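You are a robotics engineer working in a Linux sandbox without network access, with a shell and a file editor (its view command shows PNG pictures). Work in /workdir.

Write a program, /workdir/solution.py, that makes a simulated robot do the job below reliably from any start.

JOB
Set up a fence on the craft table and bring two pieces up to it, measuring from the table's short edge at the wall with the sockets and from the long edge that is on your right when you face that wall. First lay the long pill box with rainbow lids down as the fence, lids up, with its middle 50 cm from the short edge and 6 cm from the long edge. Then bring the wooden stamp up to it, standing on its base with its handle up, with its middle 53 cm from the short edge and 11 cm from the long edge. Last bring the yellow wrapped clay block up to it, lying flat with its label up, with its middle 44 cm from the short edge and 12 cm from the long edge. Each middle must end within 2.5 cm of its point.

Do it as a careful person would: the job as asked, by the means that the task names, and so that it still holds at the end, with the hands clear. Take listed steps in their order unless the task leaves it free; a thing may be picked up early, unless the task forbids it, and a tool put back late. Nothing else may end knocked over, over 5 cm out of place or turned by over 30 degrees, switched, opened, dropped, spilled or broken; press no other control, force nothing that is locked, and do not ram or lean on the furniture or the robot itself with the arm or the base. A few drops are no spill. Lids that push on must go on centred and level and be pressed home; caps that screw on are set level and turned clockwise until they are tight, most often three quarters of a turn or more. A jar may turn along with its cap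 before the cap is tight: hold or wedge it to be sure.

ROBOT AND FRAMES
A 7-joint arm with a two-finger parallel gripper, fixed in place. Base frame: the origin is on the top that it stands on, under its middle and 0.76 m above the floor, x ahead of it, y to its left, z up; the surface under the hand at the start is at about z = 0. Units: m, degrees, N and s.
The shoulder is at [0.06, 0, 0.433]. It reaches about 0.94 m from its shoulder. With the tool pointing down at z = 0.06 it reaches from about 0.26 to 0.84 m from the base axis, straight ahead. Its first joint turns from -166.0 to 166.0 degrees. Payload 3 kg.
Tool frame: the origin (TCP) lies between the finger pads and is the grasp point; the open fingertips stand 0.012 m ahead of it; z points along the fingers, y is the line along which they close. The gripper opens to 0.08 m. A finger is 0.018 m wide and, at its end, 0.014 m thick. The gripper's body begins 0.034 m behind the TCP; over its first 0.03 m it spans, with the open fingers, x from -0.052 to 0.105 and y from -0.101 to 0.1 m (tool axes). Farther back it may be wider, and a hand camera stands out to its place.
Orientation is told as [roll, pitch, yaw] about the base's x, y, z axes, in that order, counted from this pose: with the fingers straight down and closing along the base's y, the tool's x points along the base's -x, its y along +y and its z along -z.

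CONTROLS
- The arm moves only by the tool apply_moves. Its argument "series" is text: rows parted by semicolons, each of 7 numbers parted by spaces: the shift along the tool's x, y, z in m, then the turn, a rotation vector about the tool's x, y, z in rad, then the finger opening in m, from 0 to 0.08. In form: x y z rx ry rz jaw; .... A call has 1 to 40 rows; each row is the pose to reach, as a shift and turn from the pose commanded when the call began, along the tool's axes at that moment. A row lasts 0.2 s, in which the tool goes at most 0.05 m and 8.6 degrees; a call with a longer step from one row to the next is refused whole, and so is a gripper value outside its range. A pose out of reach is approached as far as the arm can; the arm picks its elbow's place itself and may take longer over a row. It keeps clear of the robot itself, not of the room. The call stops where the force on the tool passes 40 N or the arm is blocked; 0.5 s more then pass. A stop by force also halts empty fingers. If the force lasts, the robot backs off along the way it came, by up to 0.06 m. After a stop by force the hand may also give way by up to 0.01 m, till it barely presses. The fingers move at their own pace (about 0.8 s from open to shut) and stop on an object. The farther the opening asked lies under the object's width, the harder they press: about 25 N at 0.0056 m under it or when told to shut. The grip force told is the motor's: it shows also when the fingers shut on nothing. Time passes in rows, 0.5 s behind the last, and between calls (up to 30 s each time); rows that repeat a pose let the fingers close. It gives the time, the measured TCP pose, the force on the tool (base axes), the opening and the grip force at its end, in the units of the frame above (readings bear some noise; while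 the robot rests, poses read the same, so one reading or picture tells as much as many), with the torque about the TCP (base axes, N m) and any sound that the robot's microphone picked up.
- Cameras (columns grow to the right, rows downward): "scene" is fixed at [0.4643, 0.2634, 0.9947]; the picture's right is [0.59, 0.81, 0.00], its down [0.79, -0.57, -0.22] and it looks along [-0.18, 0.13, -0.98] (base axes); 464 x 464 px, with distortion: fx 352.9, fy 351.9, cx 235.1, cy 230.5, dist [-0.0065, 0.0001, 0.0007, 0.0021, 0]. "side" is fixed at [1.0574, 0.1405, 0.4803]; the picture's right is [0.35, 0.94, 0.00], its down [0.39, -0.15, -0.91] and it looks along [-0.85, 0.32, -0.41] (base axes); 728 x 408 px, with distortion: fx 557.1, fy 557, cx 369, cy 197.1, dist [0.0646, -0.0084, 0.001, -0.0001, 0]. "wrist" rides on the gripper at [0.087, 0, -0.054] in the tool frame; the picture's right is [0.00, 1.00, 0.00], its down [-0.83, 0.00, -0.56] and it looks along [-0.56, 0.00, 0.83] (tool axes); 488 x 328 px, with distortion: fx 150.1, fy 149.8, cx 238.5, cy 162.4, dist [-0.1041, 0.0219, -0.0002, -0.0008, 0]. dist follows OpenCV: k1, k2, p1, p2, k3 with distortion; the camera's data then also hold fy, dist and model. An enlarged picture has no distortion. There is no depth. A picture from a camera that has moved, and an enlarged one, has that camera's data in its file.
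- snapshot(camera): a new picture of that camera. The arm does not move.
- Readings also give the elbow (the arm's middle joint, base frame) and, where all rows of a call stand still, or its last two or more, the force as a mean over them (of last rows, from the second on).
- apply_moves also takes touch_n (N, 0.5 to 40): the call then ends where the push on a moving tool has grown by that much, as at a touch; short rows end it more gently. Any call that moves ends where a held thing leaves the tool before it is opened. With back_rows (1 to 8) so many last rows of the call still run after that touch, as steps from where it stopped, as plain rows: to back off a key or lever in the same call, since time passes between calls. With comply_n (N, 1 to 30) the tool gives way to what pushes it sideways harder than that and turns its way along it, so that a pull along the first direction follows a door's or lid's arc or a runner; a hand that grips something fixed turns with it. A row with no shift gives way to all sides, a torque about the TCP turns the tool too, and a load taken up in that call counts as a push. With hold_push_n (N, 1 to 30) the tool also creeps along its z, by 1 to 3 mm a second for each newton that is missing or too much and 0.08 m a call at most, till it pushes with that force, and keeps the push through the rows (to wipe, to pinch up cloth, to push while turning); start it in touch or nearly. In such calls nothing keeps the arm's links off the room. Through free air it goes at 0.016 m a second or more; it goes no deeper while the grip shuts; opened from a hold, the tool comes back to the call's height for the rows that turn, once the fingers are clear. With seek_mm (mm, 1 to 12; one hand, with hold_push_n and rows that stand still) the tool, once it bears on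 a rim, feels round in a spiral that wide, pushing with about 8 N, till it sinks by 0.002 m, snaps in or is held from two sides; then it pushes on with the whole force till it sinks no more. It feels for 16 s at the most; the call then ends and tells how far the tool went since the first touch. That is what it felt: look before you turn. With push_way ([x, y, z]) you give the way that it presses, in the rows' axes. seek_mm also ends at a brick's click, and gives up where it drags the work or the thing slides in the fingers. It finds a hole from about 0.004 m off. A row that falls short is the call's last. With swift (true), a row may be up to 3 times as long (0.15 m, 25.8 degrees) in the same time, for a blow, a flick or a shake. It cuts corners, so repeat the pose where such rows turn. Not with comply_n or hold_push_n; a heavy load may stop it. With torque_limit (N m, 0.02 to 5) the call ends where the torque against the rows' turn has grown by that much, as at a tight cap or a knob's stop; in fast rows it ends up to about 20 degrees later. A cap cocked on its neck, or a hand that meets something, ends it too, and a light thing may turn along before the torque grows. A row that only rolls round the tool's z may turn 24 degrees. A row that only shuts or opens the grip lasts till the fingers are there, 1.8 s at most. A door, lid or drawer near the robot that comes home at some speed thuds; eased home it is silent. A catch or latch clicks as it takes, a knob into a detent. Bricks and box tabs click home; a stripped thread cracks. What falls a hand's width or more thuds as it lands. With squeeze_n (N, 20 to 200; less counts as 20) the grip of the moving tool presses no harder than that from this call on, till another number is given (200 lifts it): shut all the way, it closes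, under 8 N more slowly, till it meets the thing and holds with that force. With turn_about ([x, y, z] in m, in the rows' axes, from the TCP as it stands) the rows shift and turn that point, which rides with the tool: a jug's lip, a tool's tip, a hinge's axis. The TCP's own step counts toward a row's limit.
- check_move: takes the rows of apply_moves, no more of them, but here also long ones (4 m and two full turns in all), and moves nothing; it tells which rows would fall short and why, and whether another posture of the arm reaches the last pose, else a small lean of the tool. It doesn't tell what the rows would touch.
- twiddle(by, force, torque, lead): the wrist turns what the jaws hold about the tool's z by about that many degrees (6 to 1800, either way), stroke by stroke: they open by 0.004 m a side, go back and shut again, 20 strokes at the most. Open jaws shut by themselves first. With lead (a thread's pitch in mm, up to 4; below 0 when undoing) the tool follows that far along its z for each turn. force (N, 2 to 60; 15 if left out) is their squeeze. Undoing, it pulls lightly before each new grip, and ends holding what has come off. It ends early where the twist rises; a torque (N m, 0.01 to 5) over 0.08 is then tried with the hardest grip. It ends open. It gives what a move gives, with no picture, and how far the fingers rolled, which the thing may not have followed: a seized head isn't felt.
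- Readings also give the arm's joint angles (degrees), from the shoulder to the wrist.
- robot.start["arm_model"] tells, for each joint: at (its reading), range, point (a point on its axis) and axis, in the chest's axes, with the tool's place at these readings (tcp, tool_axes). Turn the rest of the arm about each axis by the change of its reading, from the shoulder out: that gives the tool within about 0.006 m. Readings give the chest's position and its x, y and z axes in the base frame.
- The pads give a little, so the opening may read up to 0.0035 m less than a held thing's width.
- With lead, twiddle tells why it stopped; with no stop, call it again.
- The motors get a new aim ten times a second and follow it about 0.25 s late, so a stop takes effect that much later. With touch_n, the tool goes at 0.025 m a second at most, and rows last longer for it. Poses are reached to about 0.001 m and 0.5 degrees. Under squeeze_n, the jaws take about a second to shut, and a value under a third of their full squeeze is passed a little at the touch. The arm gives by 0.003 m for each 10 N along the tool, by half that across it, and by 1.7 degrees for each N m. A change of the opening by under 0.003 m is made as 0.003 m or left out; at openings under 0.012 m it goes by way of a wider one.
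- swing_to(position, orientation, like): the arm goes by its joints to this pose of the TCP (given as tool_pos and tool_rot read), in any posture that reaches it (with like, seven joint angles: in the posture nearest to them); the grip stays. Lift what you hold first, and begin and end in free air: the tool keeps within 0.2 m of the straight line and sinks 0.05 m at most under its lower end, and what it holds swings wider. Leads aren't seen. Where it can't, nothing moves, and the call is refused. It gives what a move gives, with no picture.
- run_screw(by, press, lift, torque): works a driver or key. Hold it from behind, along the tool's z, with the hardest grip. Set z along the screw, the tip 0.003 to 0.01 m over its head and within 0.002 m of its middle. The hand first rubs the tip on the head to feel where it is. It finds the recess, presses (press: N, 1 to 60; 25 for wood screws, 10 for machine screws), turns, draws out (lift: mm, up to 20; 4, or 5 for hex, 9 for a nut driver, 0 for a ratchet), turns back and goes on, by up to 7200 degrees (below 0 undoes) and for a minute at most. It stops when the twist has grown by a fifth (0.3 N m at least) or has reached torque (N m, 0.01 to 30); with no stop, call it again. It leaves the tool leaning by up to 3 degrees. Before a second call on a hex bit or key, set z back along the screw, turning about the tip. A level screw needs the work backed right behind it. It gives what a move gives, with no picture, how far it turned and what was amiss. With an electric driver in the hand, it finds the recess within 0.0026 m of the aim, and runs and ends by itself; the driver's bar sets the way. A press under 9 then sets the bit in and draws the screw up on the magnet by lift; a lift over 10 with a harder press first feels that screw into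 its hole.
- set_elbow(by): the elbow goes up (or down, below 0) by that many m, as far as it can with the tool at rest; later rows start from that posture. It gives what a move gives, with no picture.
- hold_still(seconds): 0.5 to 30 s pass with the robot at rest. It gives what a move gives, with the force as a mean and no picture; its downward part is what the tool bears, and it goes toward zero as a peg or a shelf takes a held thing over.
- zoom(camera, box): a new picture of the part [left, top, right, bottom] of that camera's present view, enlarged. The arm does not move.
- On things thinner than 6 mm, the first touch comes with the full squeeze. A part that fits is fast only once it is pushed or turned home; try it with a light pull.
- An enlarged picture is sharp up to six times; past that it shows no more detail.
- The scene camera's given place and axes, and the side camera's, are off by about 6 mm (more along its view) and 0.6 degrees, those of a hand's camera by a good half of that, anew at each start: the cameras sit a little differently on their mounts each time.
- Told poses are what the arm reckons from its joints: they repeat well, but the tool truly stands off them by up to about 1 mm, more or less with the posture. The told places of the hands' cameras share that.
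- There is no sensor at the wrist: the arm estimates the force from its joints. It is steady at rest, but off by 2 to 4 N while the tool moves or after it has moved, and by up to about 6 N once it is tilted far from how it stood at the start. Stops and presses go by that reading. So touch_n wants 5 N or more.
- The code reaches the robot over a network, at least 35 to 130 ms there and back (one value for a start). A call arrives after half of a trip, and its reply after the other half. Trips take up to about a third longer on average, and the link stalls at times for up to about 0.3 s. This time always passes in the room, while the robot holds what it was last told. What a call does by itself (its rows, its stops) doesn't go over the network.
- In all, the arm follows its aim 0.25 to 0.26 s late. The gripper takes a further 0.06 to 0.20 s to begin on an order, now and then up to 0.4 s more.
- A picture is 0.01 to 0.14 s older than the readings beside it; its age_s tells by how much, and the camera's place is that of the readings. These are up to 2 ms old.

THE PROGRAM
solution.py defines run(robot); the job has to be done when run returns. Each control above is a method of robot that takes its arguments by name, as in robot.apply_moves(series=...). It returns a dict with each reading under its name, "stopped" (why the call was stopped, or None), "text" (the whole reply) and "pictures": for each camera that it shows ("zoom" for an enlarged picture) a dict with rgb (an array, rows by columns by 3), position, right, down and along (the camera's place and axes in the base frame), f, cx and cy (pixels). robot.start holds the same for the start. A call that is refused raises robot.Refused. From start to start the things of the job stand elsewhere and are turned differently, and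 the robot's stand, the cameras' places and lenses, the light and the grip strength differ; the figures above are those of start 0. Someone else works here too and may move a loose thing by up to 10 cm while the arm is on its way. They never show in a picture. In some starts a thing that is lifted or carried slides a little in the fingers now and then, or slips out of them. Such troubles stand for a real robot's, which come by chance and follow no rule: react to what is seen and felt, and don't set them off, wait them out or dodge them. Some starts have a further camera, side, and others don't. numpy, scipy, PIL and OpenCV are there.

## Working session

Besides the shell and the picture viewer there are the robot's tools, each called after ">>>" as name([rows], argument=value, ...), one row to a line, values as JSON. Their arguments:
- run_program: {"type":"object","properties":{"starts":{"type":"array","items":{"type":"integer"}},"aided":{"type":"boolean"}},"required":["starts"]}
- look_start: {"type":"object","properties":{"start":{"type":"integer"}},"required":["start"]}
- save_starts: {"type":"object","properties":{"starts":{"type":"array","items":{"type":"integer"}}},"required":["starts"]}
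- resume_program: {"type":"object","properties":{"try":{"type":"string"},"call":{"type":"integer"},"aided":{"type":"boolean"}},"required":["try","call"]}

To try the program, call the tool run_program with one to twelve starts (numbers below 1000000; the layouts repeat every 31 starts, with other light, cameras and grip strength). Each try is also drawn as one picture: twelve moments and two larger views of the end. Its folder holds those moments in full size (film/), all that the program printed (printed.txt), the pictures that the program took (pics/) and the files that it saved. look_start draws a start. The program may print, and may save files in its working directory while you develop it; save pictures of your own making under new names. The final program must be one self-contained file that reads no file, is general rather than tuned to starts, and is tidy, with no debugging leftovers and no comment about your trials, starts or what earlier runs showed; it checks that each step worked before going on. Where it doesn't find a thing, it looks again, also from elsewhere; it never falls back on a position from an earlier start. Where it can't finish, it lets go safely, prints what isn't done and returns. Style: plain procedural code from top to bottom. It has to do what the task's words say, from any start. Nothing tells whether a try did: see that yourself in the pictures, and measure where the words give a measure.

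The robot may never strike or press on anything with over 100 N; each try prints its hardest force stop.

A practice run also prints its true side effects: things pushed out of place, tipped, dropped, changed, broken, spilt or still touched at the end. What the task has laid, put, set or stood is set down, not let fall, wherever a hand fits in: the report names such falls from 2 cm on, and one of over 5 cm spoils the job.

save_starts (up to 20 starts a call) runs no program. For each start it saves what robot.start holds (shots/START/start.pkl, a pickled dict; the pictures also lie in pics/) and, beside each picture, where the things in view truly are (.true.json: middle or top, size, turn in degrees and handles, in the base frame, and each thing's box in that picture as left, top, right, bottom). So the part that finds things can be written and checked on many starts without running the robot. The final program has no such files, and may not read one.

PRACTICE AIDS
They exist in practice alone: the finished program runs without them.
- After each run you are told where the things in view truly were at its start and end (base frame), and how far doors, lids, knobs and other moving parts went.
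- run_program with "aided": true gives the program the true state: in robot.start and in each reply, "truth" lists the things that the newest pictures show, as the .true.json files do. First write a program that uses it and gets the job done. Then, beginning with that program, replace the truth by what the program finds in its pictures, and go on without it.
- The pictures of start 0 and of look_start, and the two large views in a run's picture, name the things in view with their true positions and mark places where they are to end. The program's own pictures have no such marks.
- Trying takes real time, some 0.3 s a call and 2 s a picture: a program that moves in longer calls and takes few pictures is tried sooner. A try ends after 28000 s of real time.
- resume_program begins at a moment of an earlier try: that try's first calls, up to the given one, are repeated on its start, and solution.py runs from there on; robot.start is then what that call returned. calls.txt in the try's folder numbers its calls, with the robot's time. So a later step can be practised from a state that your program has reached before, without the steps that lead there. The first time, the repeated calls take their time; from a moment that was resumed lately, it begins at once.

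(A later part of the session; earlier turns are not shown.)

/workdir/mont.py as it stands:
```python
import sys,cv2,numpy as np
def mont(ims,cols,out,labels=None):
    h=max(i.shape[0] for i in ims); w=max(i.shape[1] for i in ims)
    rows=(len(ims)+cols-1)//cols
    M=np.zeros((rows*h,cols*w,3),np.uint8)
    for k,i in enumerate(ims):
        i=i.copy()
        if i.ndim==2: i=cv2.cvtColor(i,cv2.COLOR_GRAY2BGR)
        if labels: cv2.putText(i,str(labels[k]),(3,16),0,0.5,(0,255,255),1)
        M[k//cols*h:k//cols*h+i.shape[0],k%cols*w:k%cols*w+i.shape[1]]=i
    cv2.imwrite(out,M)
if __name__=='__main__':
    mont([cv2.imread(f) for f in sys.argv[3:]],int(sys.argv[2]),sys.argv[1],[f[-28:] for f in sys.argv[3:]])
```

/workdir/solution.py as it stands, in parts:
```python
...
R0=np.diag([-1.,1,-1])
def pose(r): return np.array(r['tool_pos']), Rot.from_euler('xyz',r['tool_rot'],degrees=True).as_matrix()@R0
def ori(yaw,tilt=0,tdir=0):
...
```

View /workdir/viz/a.png

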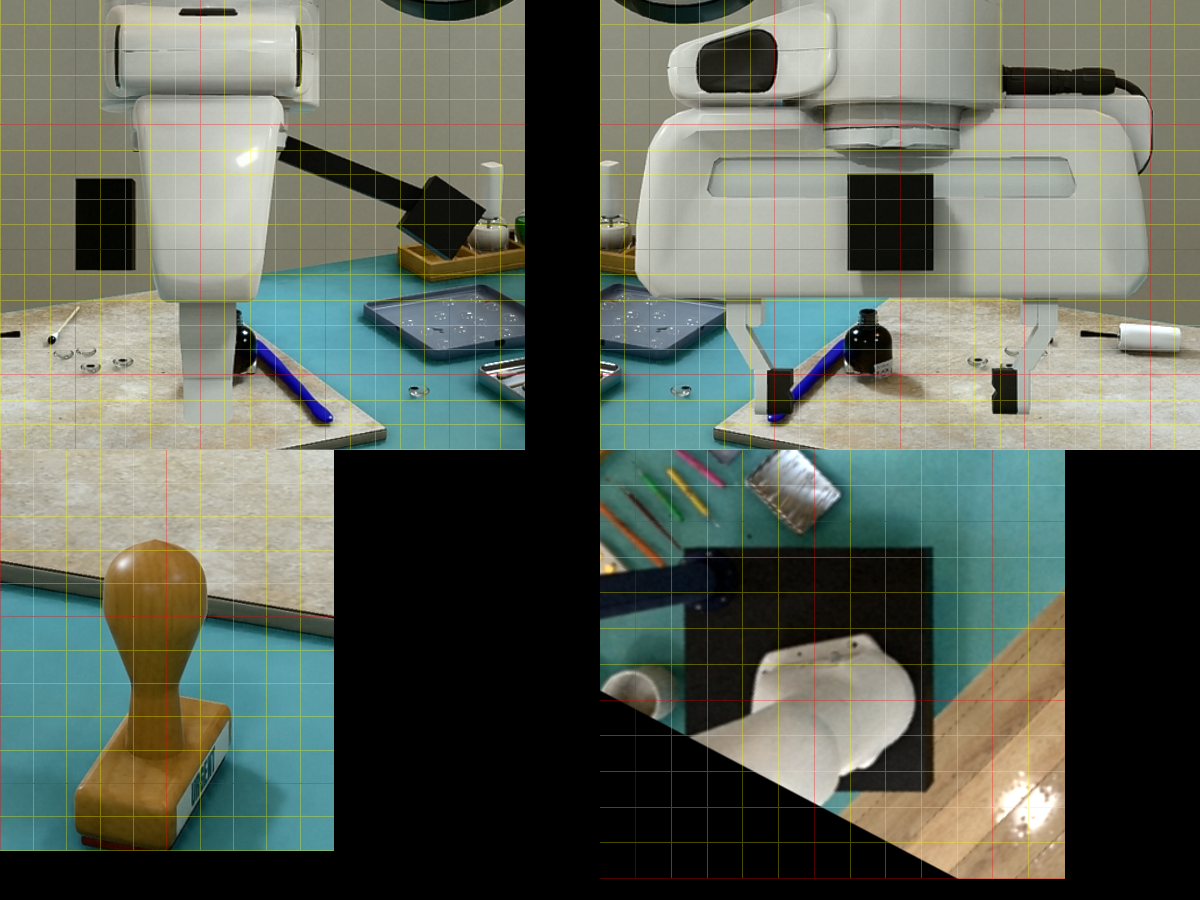

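```bash
cd /workdir; cat > dev.py <<'E'
import json,glob,pickle,numpy as np,cv2
from mont import mont
def start(s): return pickle.load(open(f'shots/{s}/start.pkl','rb'))
def truth(s):
    th=[]
    for f in glob.glob(f'shots/{s%31}/pics/*.true.json'):
        for t in json.load(open(f))['things']:
            if not any(t['name']==u['name'] and t.get('centre')==u.get('centre') for u in th): th.append(t)
    return th
def true_table(s):
    T=[t for t in truth(s) if t['name']=='craft table']
    if not T: return None
    T=T[0]; a=np.radians(T['yaw']); u=np.array([np.cos(a),np.sin(a)]); c=np.array(T['top'][:2])
    if u[0]<0: u=-u
    v=np.array([-u[1],u[0]])
    return c+u*.85-v*.37, np.arctan2(u[1],u[0])
def loadpic(f):
    c=json.load(open(f[:-4]+'.json')); c={k:(np.array(v) if isinstance(v,list) else v) for k,v in c.items()}
    c['rgb']=np.ascontiguousarray(cv2.imread(f)[...,::-1]); return c
def dproj(c,P):
    d=P-c['position']; z=np.maximum(d@c['along'],1e-3); x=d@c['right']/z; y=d@c['down']/z
    k=c.get('dist',np.zeros(5)); r=x*x+y*y; g=1+k[0]*r+k[1]*r*r
    return (c['cx']+c['f']*(x*g+2*k[2]*x*y+k[3]*(r+2*x*x))).astype('f4'),(c['cy']+c.get('fy',c['f'])*(y*g+2*k[3]*x*y+k[2]*(r+2*y*y))).astype('f4')
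def ortho(c,O,ex,ey,x0,x1,y0,y1,res):
    X,Y=np.meshgrid(np.arange(x0,x1,res),np.arange(y1,y0,-res))
    P=np.array(O)+X[...,None]*np.array(ex)+Y[...,None]*np.array(ey)
    return cv2.remap(np.ascontiguousarray(c['rgb'][...,::-1]),*dproj(c,P),1)
def grid(im,x0,x1,y0,y1,res,g):
    o=im.copy()
    for x in np.arange(np.ceil(x0/g),x1/g): cv2.line(o,(int((x*g-x0)/res),0),(int((x*g-x0)/res),9999),(0,0,255) if x%5==0 else (0,255,255),1)
    for y in np.arange(np.ceil(y0/g),y1/g): cv2.line(o,(0,int((y1-y*g)/res)),(9999,int((y1-y*g)/res)),(0,0,255) if y%5==0 else (0,255,255),1)
    return cv2.addWeighted(im,.7,o,.3,0)
E
cat > m2.py <<'E'
from dev import *
B=(-.2,.3,-.2,.3,.001)
A=[ortho(start(s)['pictures']['scene'],[0,0,.1],[1,0,0],[0,1,0],*B).astype(float) for s in range(20)]
A=np.array(A); A[A.sum(-1)==0]=np.nan
ims=[grid(np.clip(np.nan_to_num(np.nanmedian(A,0))*1.5,0,255).astype('u1'),*B,.02)]
for s in (6,):
  pass
# shelf corner by triangulation of side pictures, drawn at candidate places
for s in (6,1,5):
    c=start(s)['pictures']['side']; C,a=true_table(s); u=np.array([np.cos(a),np.sin(a),0]); v=np.array([-u[1],u[0],0]); C=np.r_[C,0]
    im=np.ascontiguousarray(c['rgb'][...,::-1])
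    for (d,z0,z1,v0,v1) in ((0.14,0.30,0.32,0.0,0.74),):
        P=np.array([C-u*dd+v*vv+[0,0,z1] for dd,vv in ((0,v0),(d,v0),(d,v1),(0,v1))])
        cv2.polylines(im,[np.stack(dproj(c,P),1).astype('i4')],True,(0,0,255))
    ims.append(im[:,228:])
mont(ims,2,'viz/a.png')
for s in range(20):
  o=[]
  for k in ('scene','wrist'):
    h=cv2.cvtColor(cv2.GaussianBlur(start(s)['pictures'][k]['rgb'],(0,0),1).astype('f4')/255,cv2.COLOR_RGB2HSV)
    m=(h[...,0]>140)&(h[...,0]<215)&(h[...,1]>.25)
    o+=[np.percentile(h[m][:,0],[2,50,98]).round(),np.percentile(h[m][:,1],[2,50,98]).round(2),np.percentile(h[m][:,2],[2,50,98]).round(2)]
  print(s,*o)
E
python3 m2.py 2>/dev/null
```

```text
0 [160. 182. 200.] [0.3  0.41 0.67] [0.13 0.47 0.65] [159. 179. 198.] [0.33 0.46 0.86] [0.02 0.4  0.56]
1 [169. 182. 195.] [0.3  0.38 0.69] [0.16 0.45 0.68] [171. 180. 198.] [0.32 0.38 0.64] [0.24 0.46 0.62]
2 [171. 183. 192.] [0.3  0.37 0.73] [0.15 0.5  0.73] [163. 176. 197.] [0.28 0.37 0.56] [0.26 0.41 0.6 ]
3 [173. 186. 212.] [0.31 0.42 0.73] [0.07 0.48 0.71] [158. 185. 206.] [0.32 0.5  0.91] [0.03 0.34 0.51]
4 [163. 176. 201.] [0.27 0.33 0.55] [0.32 0.57 0.75] [149. 180. 192.] [0.28 0.35 0.86] [0.05 0.54 0.76]
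5 [167. 181. 188.] [0.31 0.39 0.62] [0.24 0.52 0.78] [158. 181. 202.] [0.32 0.42 0.71] [0.09 0.36 0.51]
6 [175. 185. 203.] [0.29 0.38 0.62] [0.16 0.56 0.9 ] [173. 184. 202.] [0.3  0.42 0.64] [0.2  0.52 0.71]
7 [156. 180. 201.] [0.31 0.45 0.79] [0.07 0.4  0.59] [150. 170. 195.] [0.33 0.47 0.69] [0.11 0.33 0.47]
8 [148. 172. 202.] [0.25 0.28 0.59] [0.29 0.54 0.83] [155. 173. 183.] [0.27 0.32 0.48] [0.28 0.47 0.67]
9 [158. 171. 189.] [0.29 0.36 0.66] [0.24 0.49 0.66] [153. 168. 194.] [0.29 0.36 0.62] [0.24 0.47 0.65]
10 [170. 181. 185.] [0.3  0.37 0.67] [0.18 0.6  0.82] [166. 180. 197.] [0.31 0.42 0.66] [0.16 0.42 0.56]
11 [170. 186. 203.] [0.34 0.43 0.78] [0.18 0.43 0.66] [164. 187. 199.] [0.34 0.46 0.75] [0.11 0.43 0.62]
12 [166. 179. 203.] [0.32 0.39 0.74] [0.21 0.39 0.58] [161. 178. 200.] [0.29 0.36 0.68] [0.1  0.41 0.58]
13 [162. 176. 198.] [0.28 0.35 0.55] [0.3  0.55 0.85] [156. 177. 192.] [0.29 0.4  0.78] [0.05 0.43 0.67]
14 [162. 179. 196.] [0.3  0.38 0.67] [0.23 0.46 0.65] [164. 178. 197.] [0.28 0.35 0.63] [0.24 0.47 0.65]
15 [147. 160. 194.] [0.25 0.33 0.69] [0.18 0.44 0.75] [162. 173. 197.] [0.33 0.43 0.75] [0.22 0.4  0.6 ]
16 [165. 180. 198.] [0.32 0.4  0.75] [0.11 0.39 0.56] [165. 180. 192.] [0.3  0.39 0.64] [0.11 0.45 0.6 ]
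17 [161. 176. 200.] [0.32 0.41 0.66] [0.19 0.41 0.62] [160. 174. 189.] [0.34 0.39 0.6 ] [0.29 0.45 0.53]
18 [159. 174. 193.] [0.27 0.31 0.49] [0.33 0.54 0.73] [171. 182. 196.] [0.29 0.35 0.52] [0.37 0.63 0.82]
19 [169. 184. 203.] [0.29 0.41 0.77] [0.12 0.5  0.73] [173. 186. 205.] [0.35 0.45 0.76] [0.21 0.46 0.62]
```

View /workdir/viz/a.png

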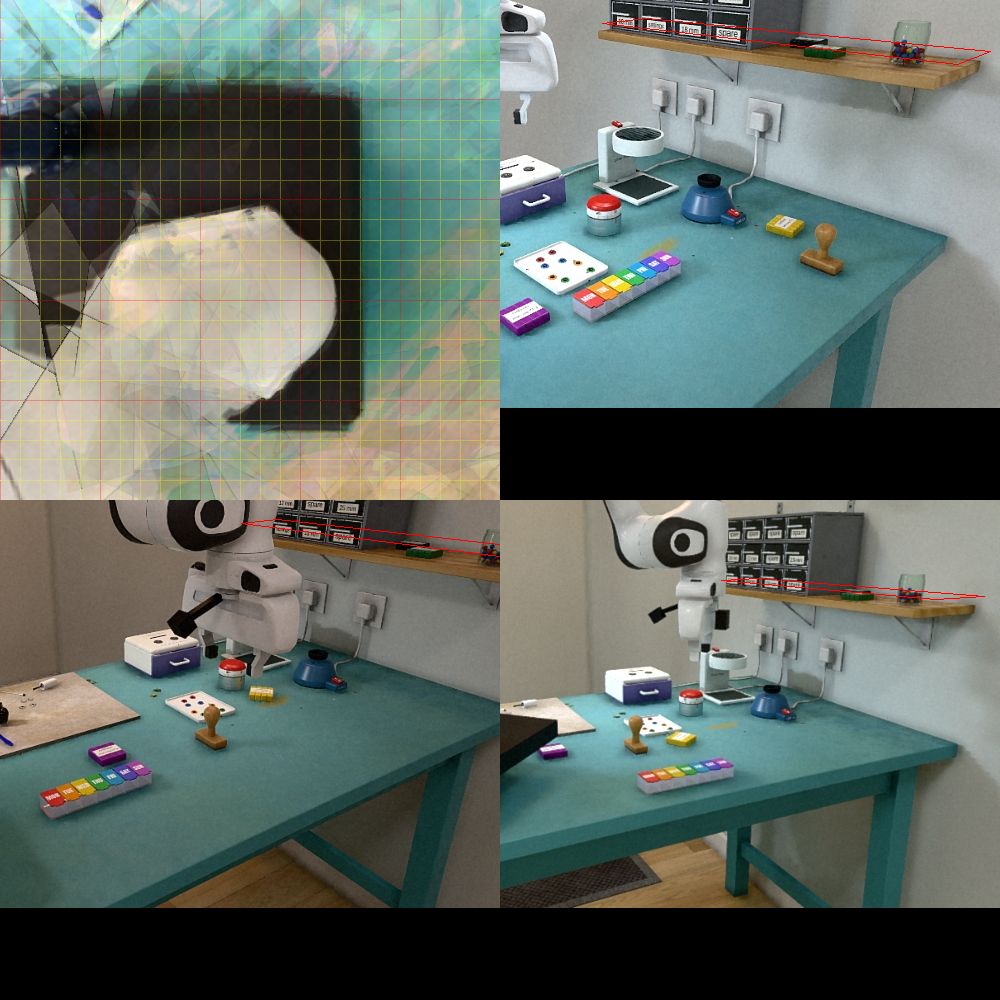

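```bash
cd /workdir; mkdir -p src; cat > src/a_head.py <<'E'
"""Lay the pill box down as a fence, then bring the stamp and the clay up to it.

The hand camera surveys the table, which gives the table's corner, the
camera's own mounting error, a map of the clutter and the three things.  Each
thing is then looked at closely, gripped, carried low, set down by touch and
measured again.

A tool pose is [x, y, z, yaw, pitch]: the fingers always close along a level
line, and a positive pitch points them towards the hand camera's side.
A thing's place is [x, y, yaw].  Units are metres and radians.
"""
import itertools

import cv2
import numpy as np
from scipy import ndimage, optimize
from scipy.spatial.transform import Rotation

# The robot.
SHOULDER = np.array([0.06, 0.0, 0.433])
WRIST_BACK, WRIST_ASIDE = 0.207, 0.088      # from the TCP to the wrist's centre
FOLDED, STRETCHED = 0.2126, 0.7194          # from the shoulder to the wrist's centre
YAW_RANGE = np.radians([-112.0, 202.0])     # tool yaw less the arm's bearing
PLATFORM = ((-0.19, -0.135, 0.066), (0.166, 0.217, 0.103))
FULL_OPENING = 0.08


class Trouble(Exception):
    """The job cannot be carried on."""


# ---------------------------------------------------------------- geometry

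def heading(angle):
    """Level unit vectors at the given angles."""
    return np.stack([np.cos(angle), np.sin(angle)], axis=-1)


def wrapped(angle, period=2 * np.pi):
    return (angle + period / 2) % period - period / 2


def turned(yaw, pitch=0.0):
    """Rotation matrices: a pitch about y, then a yaw about z."""
    yaw, pitch = np.broadcast_arrays(yaw, pitch)
    cy, sy, cp, sp = np.cos(yaw), np.sin(yaw), np.cos(pitch), np.sin(pitch)
    entries = [cy * cp, -sy, cy * sp, sy * cp, cy, sy * sp, -sp, 0 * cy, cp]
    return np.stack(entries, axis=-1).reshape(yaw.shape + (3, 3))


def tool_axes(poses):
    return turned(poses[..., 3], poses[..., 4]) * [-1.0, 1.0, -1.0]


def corners(xs, ys, zs):
    return np.array(list(itertools.product(xs, ys, zs)), float)


def on_table(table, points):
    """Distances of points from the table's short edge and from its long edge."""
    offset = np.asarray(points)[..., :2] - table[:2]
    return -offset @ heading(table[2]), offset @ heading(table[2] + np.pi / 2)


def table_point(table, from_short, from_long):
    return (table[:2] - np.multiply.outer(from_short, heading(table[2]))
            + np.multiply.outer(from_long, heading(table[2] + np.pi / 2)))


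def hand_parts(opening):
    """The hand as convex parts in tool axes: finger pieces first, then the rest."""
    parts = []
    for side in (-1.0, 1.0):
        inner = side * opening / 2
        tip = corners((-0.009, 0.009), (inner, inner + side * 0.0145), (0.012, -0.006))
        root = corners((-0.0105, 0.0105), (inner + side * 0.008, inner + side * 0.026),
                       (-0.027, -0.034))
        parts += [tip, np.vstack([tip[tip[:, 2] < 0], root])]
    parts.append(np.vstack([corners((-0.019, 0.019), (-0.101, 0.101), (-0.034,)),
                            corners((-0.029, 0.029), (-0.101, 0.101), (-0.11,))]))
    return parts


# ---------------------------------------------------------------- moving

def bearing_of(points):
    return np.arctan2(points[..., 1], points[..., 0] - SHOULDER[0])


def unwound(yaw, points):
    """The same yaw, counted so that the last joint can turn to it."""
    middle = bearing_of(points) + YAW_RANGE.mean()
    return middle + wrapped(yaw - middle)


def present_pose(job):
    position = np.array(job["reading"]["tool_pos"], float)
    _, pitch, yaw = np.radians(job["reading"]["tool_rot"])
    return np.r_[position, unwound(yaw, position), pitch]


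def measured_axes(job):
    turn = Rotation.from_euler("xyz", job["reading"]["tool_rot"], degrees=True)
    return turn.as_matrix() * [-1.0, 1.0, -1.0]


def wrist_offset(poses):
    """From the shoulder to the wrist's centre, with the elbow up."""
    along = tool_axes(poses)[..., 2]
    bearing = bearing_of(poses)
    aside = np.stack([np.cos(bearing), np.sin(bearing), 0 * bearing], axis=-1)
    aside -= along * np.sum(aside * along, axis=-1, keepdims=True)
    aside /= np.linalg.norm(aside, axis=-1, keepdims=True)
    return poses[..., :3] - WRIST_BACK * along - WRIST_ASIDE * aside - SHOULDER


def reach_to_spare(poses):
    """How far the arm is from being stretched or folded up; negative if out of reach."""
    distance = np.linalg.norm(wrist_offset(poses), axis=-1)
    twist = poses[..., 3] - bearing_of(poses)
    spare = np.minimum(STRETCHED - distance, distance - FOLDED - 0.01)
    return np.where((twist > YAW_RANGE[0]) & (twist < YAW_RANGE[1]), spare, -1.0)


def within_reach(poses, spare=0.02):
    """The poses, shifted outwards or inwards as far as the arm needs."""
    poses = np.array(poses, float)
    outward = heading(bearing_of(poses))
    offset = wrist_offset(poses)
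    radius = np.sum(offset[..., :2] * outward, axis=-1)
    across = np.sum(offset ** 2, axis=-1) - radius ** 2
    least = np.sqrt(np.maximum((FOLDED + 0.01 + spare) ** 2 - across, 0.13 ** 2))
    most = np.sqrt(np.maximum((STRETCHED - spare) ** 2 - across, 0.0))
    poses[..., :2] += outward * (np.clip(radius, least, most) - radius)[..., None]
    return poses


def subdivided(waypoints, step, turn=np.radians(7.5)):
    """Poses in short steps through the waypoints, without the first one."""
    poses = []
    for start, end in zip(waypoints[:-1], waypoints[1:]):
        change = np.asarray(end) - start
        count = max(np.linalg.norm(change[:3]) / step, np.linalg.norm(change[3:]) / turn, 1.0)
        poses.extend(np.linspace(start, end, int(np.ceil(count)) + 1)[1:])
    return np.array(poses)


def as_series(job, poses, opening):
    axes = measured_axes(job)
    shifts = (poses[:, :3] - job["reading"]["tool_pos"]) @ axes
    turns = Rotation.from_matrix(axes.T @ tool_axes(poses)).as_rotvec()
    return "; ".join(" ".join("%.5f" % value for value in (*shift, *turn, opening))
                     for shift, turn in zip(shifts, turns))


def move(robot, job, waypoints, step=0.035, **options):
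    """Go through the waypoints with the grip as it is; tell whether the tool arrived."""
    poses = subdivided([present_pose(job), *waypoints], step)
    for part in np.array_split(poses, (len(poses) + 35) // 36):
        rows = subdivided([present_pose(job), *part, part[-1]], 0.045, np.radians(8.0))
        job["reading"] = robot.apply_moves(
            series=as_series(job, rows[:40], job["opening"]), **options)
        miss = present_pose(job) - part[-1]
        if (job["reading"]["stopped"] or np.linalg.norm(miss[:3]) > 0.008
                or np.linalg.norm(miss[3:]) > 0.06):
            return False
    return True


def set_opening(robot, job, opening):
    job["opening"] = opening
    job["reading"] = robot.apply_moves(series="0 0 0 0 0 0 %.4f" % opening)
    return job["reading"]["width"]


def arm_can_follow(robot, job, waypoints, opening):
    """Ask the robot whether its joints and its own body allow this way."""
    for step, turn in ((0.04, 0.3), (0.06, 0.45), (0.1, 0.7), (0.2, 1.0), (1.0, 1.5)):
        poses = subdivided([present_pose(job), *waypoints], step, turn)
        if len(poses) <= 40:
            break
    try:
        answer = robot.check_move(series=as_series(job, poses[:40], opening))
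    except robot.Refused:
        return False
    return "would fall short: row" not in answer["text"]


# ---------------------------------------------------------------- pictures

def project(view, points):
    """Pixel columns and rows of points; far outside the picture if behind the camera."""
    local = (points - view["position"]) @ view["axes"]
    depth = np.maximum(local[..., 2:], 1e-4)
    return local[..., :2] / depth * view["f"] + view["centre"]


def on_plane(view, pixels, height=0.0):
    """Where the rays through the pixels meet the level plane at that height."""
    local = (pixels - view["centre"]) / view["f"]
    rays = np.concatenate([local, np.ones(local.shape[:-1] + (1,))], axis=-1) @ view["axes"].T
    length = (height - view["position"][2]) / np.minimum(rays[..., 2:], -1e-3)
    return view["position"] + rays * length


def with_mounting(view, mounting):
    """The view with the camera's mounting error (shift, turn, in its own axes) put right."""
    told = view["told_axes"]
    return dict(view, position=view["told_position"] + told @ mounting[:3],
                axes=told @ Rotation.from_rotvec(mounting[3:]).as_matrix())


def fill_hull(image, pixels, value):
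    hull = cv2.convexHull(np.clip(pixels * 16, -3e5, 3e5).round().astype(np.int32))
    cv2.fillConvexPoly(image, hull, value, shift=4)


def take_view(robot, job, box):
    """An enlarged picture from the hand camera, with the hand itself masked out."""
    picture = robot.zoom(camera="wrist", box=box)["pictures"]["zoom"]
    axes = np.array([picture["right"], picture["down"], picture["along"]], float).T
    view = {"told_position": np.array(picture["position"], float),
            "told_axes": Rotation.from_matrix(axes).as_matrix(),
            "f": picture["f"], "centre": np.array([picture["cx"], picture["cy"]]),
            "rgb": np.asarray(picture["rgb"], np.uint8)}
    view = with_mounting(view, job["mounting"])
    hand = np.zeros(view["rgb"].shape[:2], np.uint8)
    tool = measured_axes(job)
    for part in hand_parts(job["reading"]["width"]):
        part = np.vstack([part + shift for shift in corners(*[(-0.0035, 0.0035)] * 3)])
        part[:, 2] = np.maximum(part[:, 2], -0.06)
        fill_hull(hand, project(view, part @ tool.T + job["reading"]["tool_pos"]), 1)
    view["open"] = hand == 0
    return with_colours(view)


def with_colours(view):
    """The view with hue, saturation and brightness, and with the table's teal marked."""
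    smooth = cv2.GaussianBlur(view["rgb"].astype(np.float32) / 255, (0, 0), 0.7)
    hue, saturation, value = cv2.split(cv2.cvtColor(smooth, cv2.COLOR_RGB2HSV))
    tealish = view["open"] & (abs(hue - 175) < 32) & (saturation > 0.2) & (value > 0.1)
    enough = tealish.sum() > 500
    usual_hue = np.median(hue[tealish]) if enough else 178.0
    usual_saturation = np.median(saturation[tealish]) if enough else 0.38
    teal = (view["open"] & (hue > usual_hue - 28) & (hue < usual_hue + 14)
            & (saturation > 0.55 * usual_saturation) & (value > 0.06))
    return dict(view, smooth=smooth, hue=hue, saturation=saturation, value=value, teal=teal,
                table_value=np.median(value[tealish]) if enough else 0.45)
E
cat > src/b_table.py <<'E'


# ---------------------------------------------------------------- the table

def table_outline(view):
    """Pixels on the outline of the table top, where it ends inside the picture."""
    teal = cv2.morphologyEx(view["teal"].astype(np.uint8), cv2.MORPH_OPEN, np.ones((3, 3)))
    outlines, _ = cv2.findContours(teal, cv2.RETR_EXTERNAL, cv2.CHAIN_APPROX_NONE)
    outlines = [outline[:, 0] for outline in outlines if cv2.contourArea(outline) > 600]
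    pixels = np.vstack(outlines) if outlines else np.zeros((0, 2), int)
    inner = ndimage.binary_erosion(view["open"], iterations=3)
    return pixels.astype(float), inner[pixels[:, 1], pixels[:, 0]]


def rough_table(views):
    """The table as [corner x, corner y, direction to the wall], or None if it isn't seen.

    The robot stands on the table and faces its longer part, which ends at the wall.
    """
    points, real = [], []
    for view in views:
        pixels, is_edge = table_outline(view)
        ground = on_plane(view, pixels)[:, :2]
        camera = view["position"]
        near = np.linalg.norm(ground - camera[:2], axis=1) < 3.5 * camera[2]
        points.append(ground[near])
        real.append(is_edge[near])
    points, real = np.vstack(points), np.concatenate(real)
    if real.sum() < 100:
        return None
    angles = np.radians(np.arange(360.0))
    distances = points @ heading(angles).T
    support, offsets = np.zeros(360), np.zeros(360)
    for index in range(360):
        outermost = np.percentile(distances[:, index], 99.0)
        close = real & (abs(distances[:, index] - outermost) < 0.012 + 0.015 * abs(outermost))
        if close.sum() > 20:
            across = points[close] @ heading(angles[index] + np.pi / 2)
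            support[index] = len(np.unique(np.round(across / 0.02))) * 0.02
            offsets[index] = np.median(distances[close, index])
    right = (np.arange(360) - 90) % 360
    both = np.where((offsets > 0.8) & (support > 0.12) & (support[right] > 0.15),
                    support + support[right], 0.0)
    if both.max() == 0:
        return None
    wall = int(ndimage.uniform_filter1d(both, 3, mode="wrap").argmax())
    corner = (offsets[wall] * heading(angles[wall])
              + offsets[right[wall]] * heading(angles[right[wall]]))
    return np.r_[corner, wrapped(angles[wall])]
E
cat > src/z_probe.py <<'E'


import pickle
def run(robot):
    job = {"reading": robot.start, "opening": FULL_OPENING, "mounting": np.zeros(6)}
    views=[]
    def shot(pose,box=[80,0,408,220]):
        pose=np.array(pose); pose[3]=unwound(pose[3],pose); pose=within_reach(pose,0.04)
        ok=arm_can_follow(robot,job,[pose],.08)
        ok2=move(robot,job,[pose]) if ok else None
        views.append(take_view(robot,job,box)); views[-1]['reading']={k:job['reading'][k] for k in ('tool_pos','tool_rot','width','joint angles')}
        if not (ok and ok2): print('pose',pose.round(2),ok,ok2,job['reading']['text'][:300])
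    p=present_pose(job); b=bearing_of(p)
    shot([*(SHOULDER[:2]+0.48*heading(b)),0.36,b,-0.3],[0,0,488,280])
    table=rough_table(views)
    for turn in (0.9,-0.9):
        if table is None:
            shot([*(SHOULDER[:2]+0.48*heading(b)),0.36,b+turn,-0.3],[0,0,488,280]); table=rough_table(views)
    print(table,len(views))
    n0=len(views)
    u0=on_table(table,SHOULDER)[0]; a=table[2]
    far=max(0.42,u0-0.70)
    for u,v,z,yaw,pitch in ((u0-0.44,0.12,0.30,0,-0.1),(far,0.12,0.32,0,-0.42),(far,0.16,0.32,-1.0,-0.2),(far,0.10,0.30,0.9,-0.2),(far,0.14,0.30,np.pi-0.25,0.0),(u0-0.52,0.32,0.28,np.pi+0.3,0.0),(u0-0.46,0.10,0.28,np.pi/2+0.3,0.0)):
        shot([*table_point(table,u,v),z,a+yaw,pitch])
    pickle.dump((table,n0,[{k:v[k] for k in ('told_position','told_axes','f','centre','rgb','open','reading')} for v in views]),open('survey.pkl','wb'))
E
cat src/a_head.py src/b_table.py src/z_probe.py > solution.py
cat > m3.py <<'E'
from dev import *
o=[]
for s in range(20):
    o.append((s,[round(float(np.hypot(t['centre'][0]-.06,t['centre'][1])),3) for t in truth(s) if t['name'] in('pill box','rubber stamp','wrapped clay block')][:3]))
print(o)
E
python3 m3.py
```

```text
[(0, [0.308, 0.564, 0.709]), (1, [0.343, 0.609, 0.865]), (2, [0.321, 0.376, 0.611]), (3, [0.325, 0.633, 0.527]), (4, [0.488, 0.357, 0.692]), (5, [0.415, 0.415, 0.522]), (6, [0.484, 0.76, 0.822]), (7, [0.268, 0.31, 0.458]), (8, [0.414, 0.368, 0.699]), (9, [0.271, 0.657, 0.428]), (10, [0.202, 0.639, 0.472]), (11, [0.234, 0.393, 0.746]), (12, [0.466, 0.398, 0.762]), (13, [0.326, 0.726, 0.607]), (14, [0.235, 0.583, 0.824]), (15, [0.356, 0.814, 0.735]), (16, [0.243, 0.622, 0.728]), (17, [0.358, 0.747, 0.648]), (18, [0.22, 0.639, 0.72]), (19, [0.404, 0.325, 0.701])]
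```

>>> run_program(starts=[1,6,17], aided=true)

```text
start 1: the program ran to its end; ended at 23 s after 24 calls; force stops 0; side effects: none; picture: runs/006_start1/film.png
truly, at the start (base frame, m): pill box middle [0.392, 0.085, 0.011], turned 0.0 degrees; craft table top [0.45, 0.24, 0.0], turned 0.0 degrees; rubber stamp middle [0.657, 0.12, 0.039], turned 90.0 degrees; wrapped clay block middle [0.895, 0.226, 0.008], turned -48.0 degrees; sunday lid middle [0.47, 0.084, 0.024], turned to -0.0 degrees (shut 0.0, open 125.0); saturday lid middle [0.444, 0.084, 0.024], turned to -0.0 degrees (shut 0.0, open 125.0); friday lid middle [0.418, 0.084, 0.024], turned to -0.0 degrees (shut 0.0, open 125.0); thursday lid middle [0.392, 0.084, 0.024], turned to -0.0 degrees (shut 0.0, open 125.0); wednesday lid middle [0.366, 0.084, 0.024], turned to -0.0 degrees (shut 0.0, open 125.0); wrapped clay block middle [0.465, 0.18, 0.008], turned 0.0 degrees; tuesday lid middle [0.34, 0.084, 0.024], turned to -0.0 degrees (shut 0.0, open 125.0); monday lid middle [0.314, 0.084, 0.024], turned to -0.0 degrees (shut 0.0, open 125.0); glass eye middle [0.72, 0.217, 0.006], turned 0.0 degrees; glass eye middle [0.711, 0.237, 0.006], turned 80.0 degrees; glass eye middle [0.767, 0.212, 0.006], turned 40.0 degrees; finished eye tray middle [0.74, 0.255, 0.005], turned 0.0 degrees
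truly, at the end (base frame, m): pill box middle [0.392, 0.085, 0.011], turned 0.0 degrees; craft table top [0.45, 0.24, 0.0], turned 0.0 degrees; rubber stamp middle [0.657, 0.12, 0.039], turned 90.0 degrees; wrapped clay block middle [0.895, 0.226, 0.008], turned -48.0 degrees; sunday lid middle [0.47, 0.084, 0.024], turned to -0.0 degrees (shut 0.0, open 125.0); saturday lid middle [0.444, 0.084, 0.024], turned to -0.0 degrees (shut 0.0, open 125.0); friday lid middle [0.418, 0.084, 0.024], turned to -0.0 degrees (shut 0.0, open 125.0); thursday lid middle [0.392, 0.084, 0.024], turned to -0.0 degrees (shut 0.0, open 125.0); wednesday lid middle [0.366, 0.084, 0.024], turned to -0.0 degrees (shut 0.0, open 125.0); tuesday lid middle [0.34, 0.084, 0.024], turned to -0.0 degrees (shut 0.0, open 125.0); monday lid middle [0.314, 0.084, 0.024], turned to -0.0 degrees (shut 0.0, open 125.0); wrapped clay block middle [0.465, 0.18, 0.008], turned 0.0 degrees; glass eye middle [0.72, 0.217, 0.006], turned 0.0 degrees; glass eye middle [0.711, 0.237, 0.006], turned 80.0 degrees; glass eye middle [0.767, 0.212, 0.006], turned 40.0 degrees
truly, parts that move: sunday lid turns from 0 (shut) to 125 (open) degrees: -0 at the start, -0 to -0 on the way, -0 at the end; saturday lid turns from 0 (shut) to 125 (open) degrees: -0 at the start, -0 to -0 on the way, -0 at the end; friday lid turns from 0 (shut) to 125 (open) degrees: -0 at the start, -0 to -0 on the way, -0 at the end; thursday lid turns from 0 (shut) to 125 (open) degrees: -0 at the start, -0 to -0 on the way, -0 at the end; wednesday lid turns from 0 (shut) to 125 (open) degrees: -0 at the start, -0 to -0 on the way, -0 at the end; tuesday lid turns from 0 (shut) to 125 (open) degrees: -0 at the start, -0 to -0 on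 the way, -0 at the end; monday lid turns from 0 (shut) to 125 (open) degrees: -0 at the start, -0 to -0 on the way, -0 at the end; dial turns from 0 (shut) to 355 (open) degrees: 0 at the start, 0 to 0 on the way, 0 at the end
[ 1.28692739 -0.12930107  0.        ] 1

start 6: the program ran to its end; ended at 24 s after 24 calls; force stops 0; side effects: none; picture: runs/006_start6/film.png
truly, at the start (base frame, m): pill box middle [0.429, -0.313, 0.011], turned -45.0 degrees; craft table top [0.276, -0.007, 0.0], turned -45.0 degrees; rubber stamp middle [0.504, -0.617, 0.039], turned 45.0 degrees; wrapped clay block middle [0.633, -0.589, 0.008], turned -36.0 degrees; glass eye middle [0.491, -0.176, 0.006], turned 115.0 degrees; glass eye middle [0.511, -0.166, 0.006], turned -165.0 degrees; glass eye middle [0.458, -0.194, 0.006], turned 35.0 degrees; clay offcut middle [0.538, -0.092, 0.002], turned -25.0 degrees; glass eye middle [0.535, -0.181, 0.006], turned -125.0 degrees; glass eye middle [0.508, -0.202, 0.006], turned 155.0 degrees; finished eye tray middle [0.491, -0.202, 0.005], turned -45.0 degrees; glass eye middle [0.45, -0.214, 0.006], turned -45.0 degrees; clay offcut middle [0.568, -0.095, 0.002], turned 45.0 degrees; glass eye middle [0.5, -0.228, 0.006], turned 75.0 degrees; wrapped clay block middle [0.355, -0.171, 0.008], turned -45.0 degrees; glass eye middle [0.48, -0.25, 0.006], turned -5.0 degrees
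truly, at the end (base frame, m): pill box middle [0.429, -0.313, 0.011], turned -45.0 degrees; craft table top [0.276, -0.007, 0.0], turned -45.0 degrees; rubber stamp middle [0.504, -0.617, 0.039], turned 45.0 degrees; wrapped clay block middle [0.633, -0.589, 0.008], turned -36.0 degrees; wednesday lid middle [0.41, -0.296, 0.024], turned to -0.0 degrees (shut 0.0, open 125.0); thursday lid middle [0.429, -0.314, 0.024], turned to -0.0 degrees (shut 0.0, open 125.0); tuesday lid middle [0.392, -0.277, 0.024], turned to -0.0 degrees (shut 0.0, open 125.0); friday lid middle [0.447, -0.332, 0.024], turned to -0.0 degrees (shut 0.0, open 125.0); monday lid middle [0.373, -0.259, 0.024], turned to -0.0 degrees (shut 0.0, open 125.0); saturday lid middle [0.465, -0.351, 0.024], turned to -0.0 degrees (shut 0.0, open 125.0); sunday lid middle [0.484, -0.369, 0.024], turned to -0.0 degrees (shut 0.0, open 125.0); glass eye middle [0.48, -0.25, 0.006], turned -5.0 degrees; wrapped clay block middle [0.355, -0.171, 0.008], turned -45.0 degrees; glass eye middle [0.45, -0.214, 0.006], turned -45.0 degrees; glass eye middle [0.458, -0.194, 0.006], turned 35.0 degrees; glass eye middle [0.5, -0.228, 0.006], turned 75.0 degrees
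truly, parts that move: thirty second key slides from 0 (shut) to 2 (open) mm: -0 at the start, -0 to -0 on the way, -0 at the end; dial turns from 0 (shut) to 355 (open) degrees: 0 at the start, 0 to 0 on the way, 0 at the end; sixty second key slides from 0 (shut) to 2 (open) mm: -0 at the start, -0 to -0 on the way, -0 at the end; tuesday lid turns from 0 (shut) to 125 (open) degrees: -0 at the start, -0 to -0 on the way, -0 at the end; wednesday lid turns from 0 (shut) to 125 (open) degrees: -0 at the start, -0 to -0 on the way, -0 at the end; monday lid turns from 0 (shut) to 125 (open) degrees: -0 at the start, -0 to -0 on the way, -0 at the end; thursday lid turns from 0 (shut) to 125 (open) degrees: -0 at the start, -0 to -0 on the way, -0 at the end; friday lid turns from 0 (shut) to 125 (open) degrees: -0 at the start, -0 to -0 on the way, -0 at the end
[ 0.59752126 -0.84287765 -0.80285146] 1

start 17: the program ran to its end; ended at 24 s after 24 calls; force stops 0; side effects: none; picture: runs/006_start17/film.png
truly, at the start (base frame, m): pill box middle [0.356, 0.201, 0.011], turned 45.0 degrees; craft table top [-0.028, 0.311, 0.0], turned 45.0 degrees; rubber stamp middle [0.478, 0.619, 0.039], turned 135.0 degrees; wrapped clay block middle [0.286, 0.607, 0.008], turned -77.0 degrees; saturday lid middle [0.393, 0.238, 0.024], turned to -0.0 degrees (shut 0.0, open 125.0); friday lid middle [0.375, 0.219, 0.024], turned to -0.0 degrees (shut 0.0, open 125.0); sunday lid middle [0.412, 0.256, 0.024], turned to -0.0 degrees (shut 0.0, open 125.0); thursday lid middle [0.356, 0.201, 0.024], turned to -0.0 degrees (shut 0.0, open 125.0); wednesday lid middle [0.338, 0.182, 0.024], turned to -0.0 degrees (shut 0.0, open 125.0); tuesday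 lid middle [0.32, 0.164, 0.024], turned to -0.0 degrees (shut 0.0, open 125.0); monday lid middle [0.301, 0.146, 0.024], turned to -0.0 degrees (shut 0.0, open 125.0)
truly, at the end (base frame, m): pill box middle [0.356, 0.201, 0.011], turned 45.0 degrees; craft table top [-0.028, 0.311, 0.0], turned 45.0 degrees; rubber stamp middle [0.478, 0.619, 0.039], turned 135.0 degrees; wrapped clay block middle [0.286, 0.607, 0.008], turned -77.0 degrees; sunday lid middle [0.412, 0.256, 0.024], turned to -0.0 degrees (shut 0.0, open 125.0); saturday lid middle [0.393, 0.238, 0.024], turned to -0.0 degrees (shut 0.0, open 125.0); friday lid middle [0.375, 0.219, 0.024], turned to -0.0 degrees (shut 0.0, open 125.0); thursday lid middle [0.356, 0.201, 0.024], turned to -0.0 degrees (shut 0.0, open 125.0); wednesday lid middle [0.338, 0.182, 0.024], turned to -0.0 degrees (shut 0.0, open 125.0); tuesday lid middle [0.32, 0.164, 0.024], turned to -0.0 degrees (shut 0.0, open 125.0); monday lid middle [0.301, 0.146, 0.024], turned to -0.0 degrees (shut 0.0, open 125.0); glass eye middle [0.215, 0.516, 0.006], turned 85.0 degrees; glass eye middle [0.179, 0.486, 0.006], turned 45.0 degrees; wrapped clay block middle [0.115, 0.369, 0.008], turned 45.0 degrees; glass eye middle [0.158, 0.494, 0.006], turned 125.0 degrees; glass eye middle [0.193, 0.536, 0.006], turned 165.0 degrees
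truly, parts that move: saturday lid turns from 0 (shut) to 125 (open) degrees: -0 at the start, -0 to -0 on the way, -0 at the end; friday lid turns from 0 (shut) to 125 (open) degrees: -0 at the start, -0 to -0 on the way, -0 at the end; sunday lid turns from 0 (shut) to 125 (open) degrees: -0 at the start, -0 to -0 on the way, -0 at the end; thursday lid turns from 0 (shut) to 125 (open) degrees: -0 at the start, -0 to -0 on the way, -0 at the end; wednesday lid turns from 0 (shut) to 125 (open) degrees: -0 at the start, -0 to -0 on the way, -0 at the end; tuesday lid turns from 0 (shut) to 125 (open) degrees: -0 at the start, -0 to -0 on the way, -0 at the end; monday lid turns from 0 (shut) to 125 (open) degrees: -0 at the start, -0 to -0 on the way, -0 at the end; mixer switch turns from -12 (shut) to 12 (open) degrees: -12 at the start, -12 to -12 on the way, -12 at the end
[0.84106358 0.67199372 0.87266463] 1
```

```bash
cd /workdir; cat > m4.py <<'E'
from dev import *
import sys
exec(open('src/a_head.py').read()); exec(open('src/b_table.py').read())
ims=[]
for d in ('006_start17','006_start6'):
    t,n0,V=pickle.load(open(f'runs/{d}/survey.pkl','rb'))
    for v in V:
        v=with_colours(with_mounting(v,np.zeros(6)))
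        im=np.ascontiguousarray(v['rgb'][...,::-1])
        for m,c in ((v['open'],(255,0,0)),(v['teal'],(0,0,255))):
            cv2.drawContours(im,cv2.findContours(m.astype('u1'),cv2.RETR_LIST,1)[0],-1,c,1)
        ims.append(im)
        print(v['f'],v['reading']['joint angles'])
mont(ims,4,'viz/a.png')
E
python3 m4.py
```

```text
134.5 [17.9, -12.2, -1.6, 149.7, -0.4, 25.1, 0.2]
197.0 [34.2, -7.6, 10.1, 151.2, 4.0, 30.7, -9.1]
197.0 [34.5, 10.2, 10.9, 132.7, 0.1, 13.4, -5.1]
197.0 [52.6, 13.5, -1.6, 120.1, -14.4, 41.2, 68.7]
197.0 [26.4, 16.6, 16.1, 119.7, 8.2, 39.0, -66.4]
197.0 [18.0, 20.0, 30.9, 115.7, -13.5, 47.8, -159.3]
197.0 [26.2, 15.0, 40.5, 128.1, -15.1, 41.1, -169.8]
197.0 [14.5, 0.5, 27.2, 143.2, -0.3, 36.8, -115.1]
134.5 [-17.3, -12.1, 1.4, 149.5, 1.1, 25.5, -1.0]
197.0 [-37.6, -7.5, -19.3, 150.6, -3.0, 30.7, -8.2]
197.0 [-35.0, 5.9, -17.4, 138.5, 19.8, 12.6, -24.3]
197.0 [-18.4, 8.9, -30.1, 128.5, -8.3, 37.4, 61.8]
197.0 [-42.8, 12.1, -15.1, 125.4, 21.1, 40.0, -79.1]
197.0 [-47.1, 12.1, -5.0, 123.8, 1.4, 43.8, -172.6]
197.0 [-37.9, 10.2, 5.1, 130.0, -1.0, 39.8, -183.3]
197.0 [-46.9, 1.2, -11.3, 142.3, 0.3, 36.7, -119.6]
```

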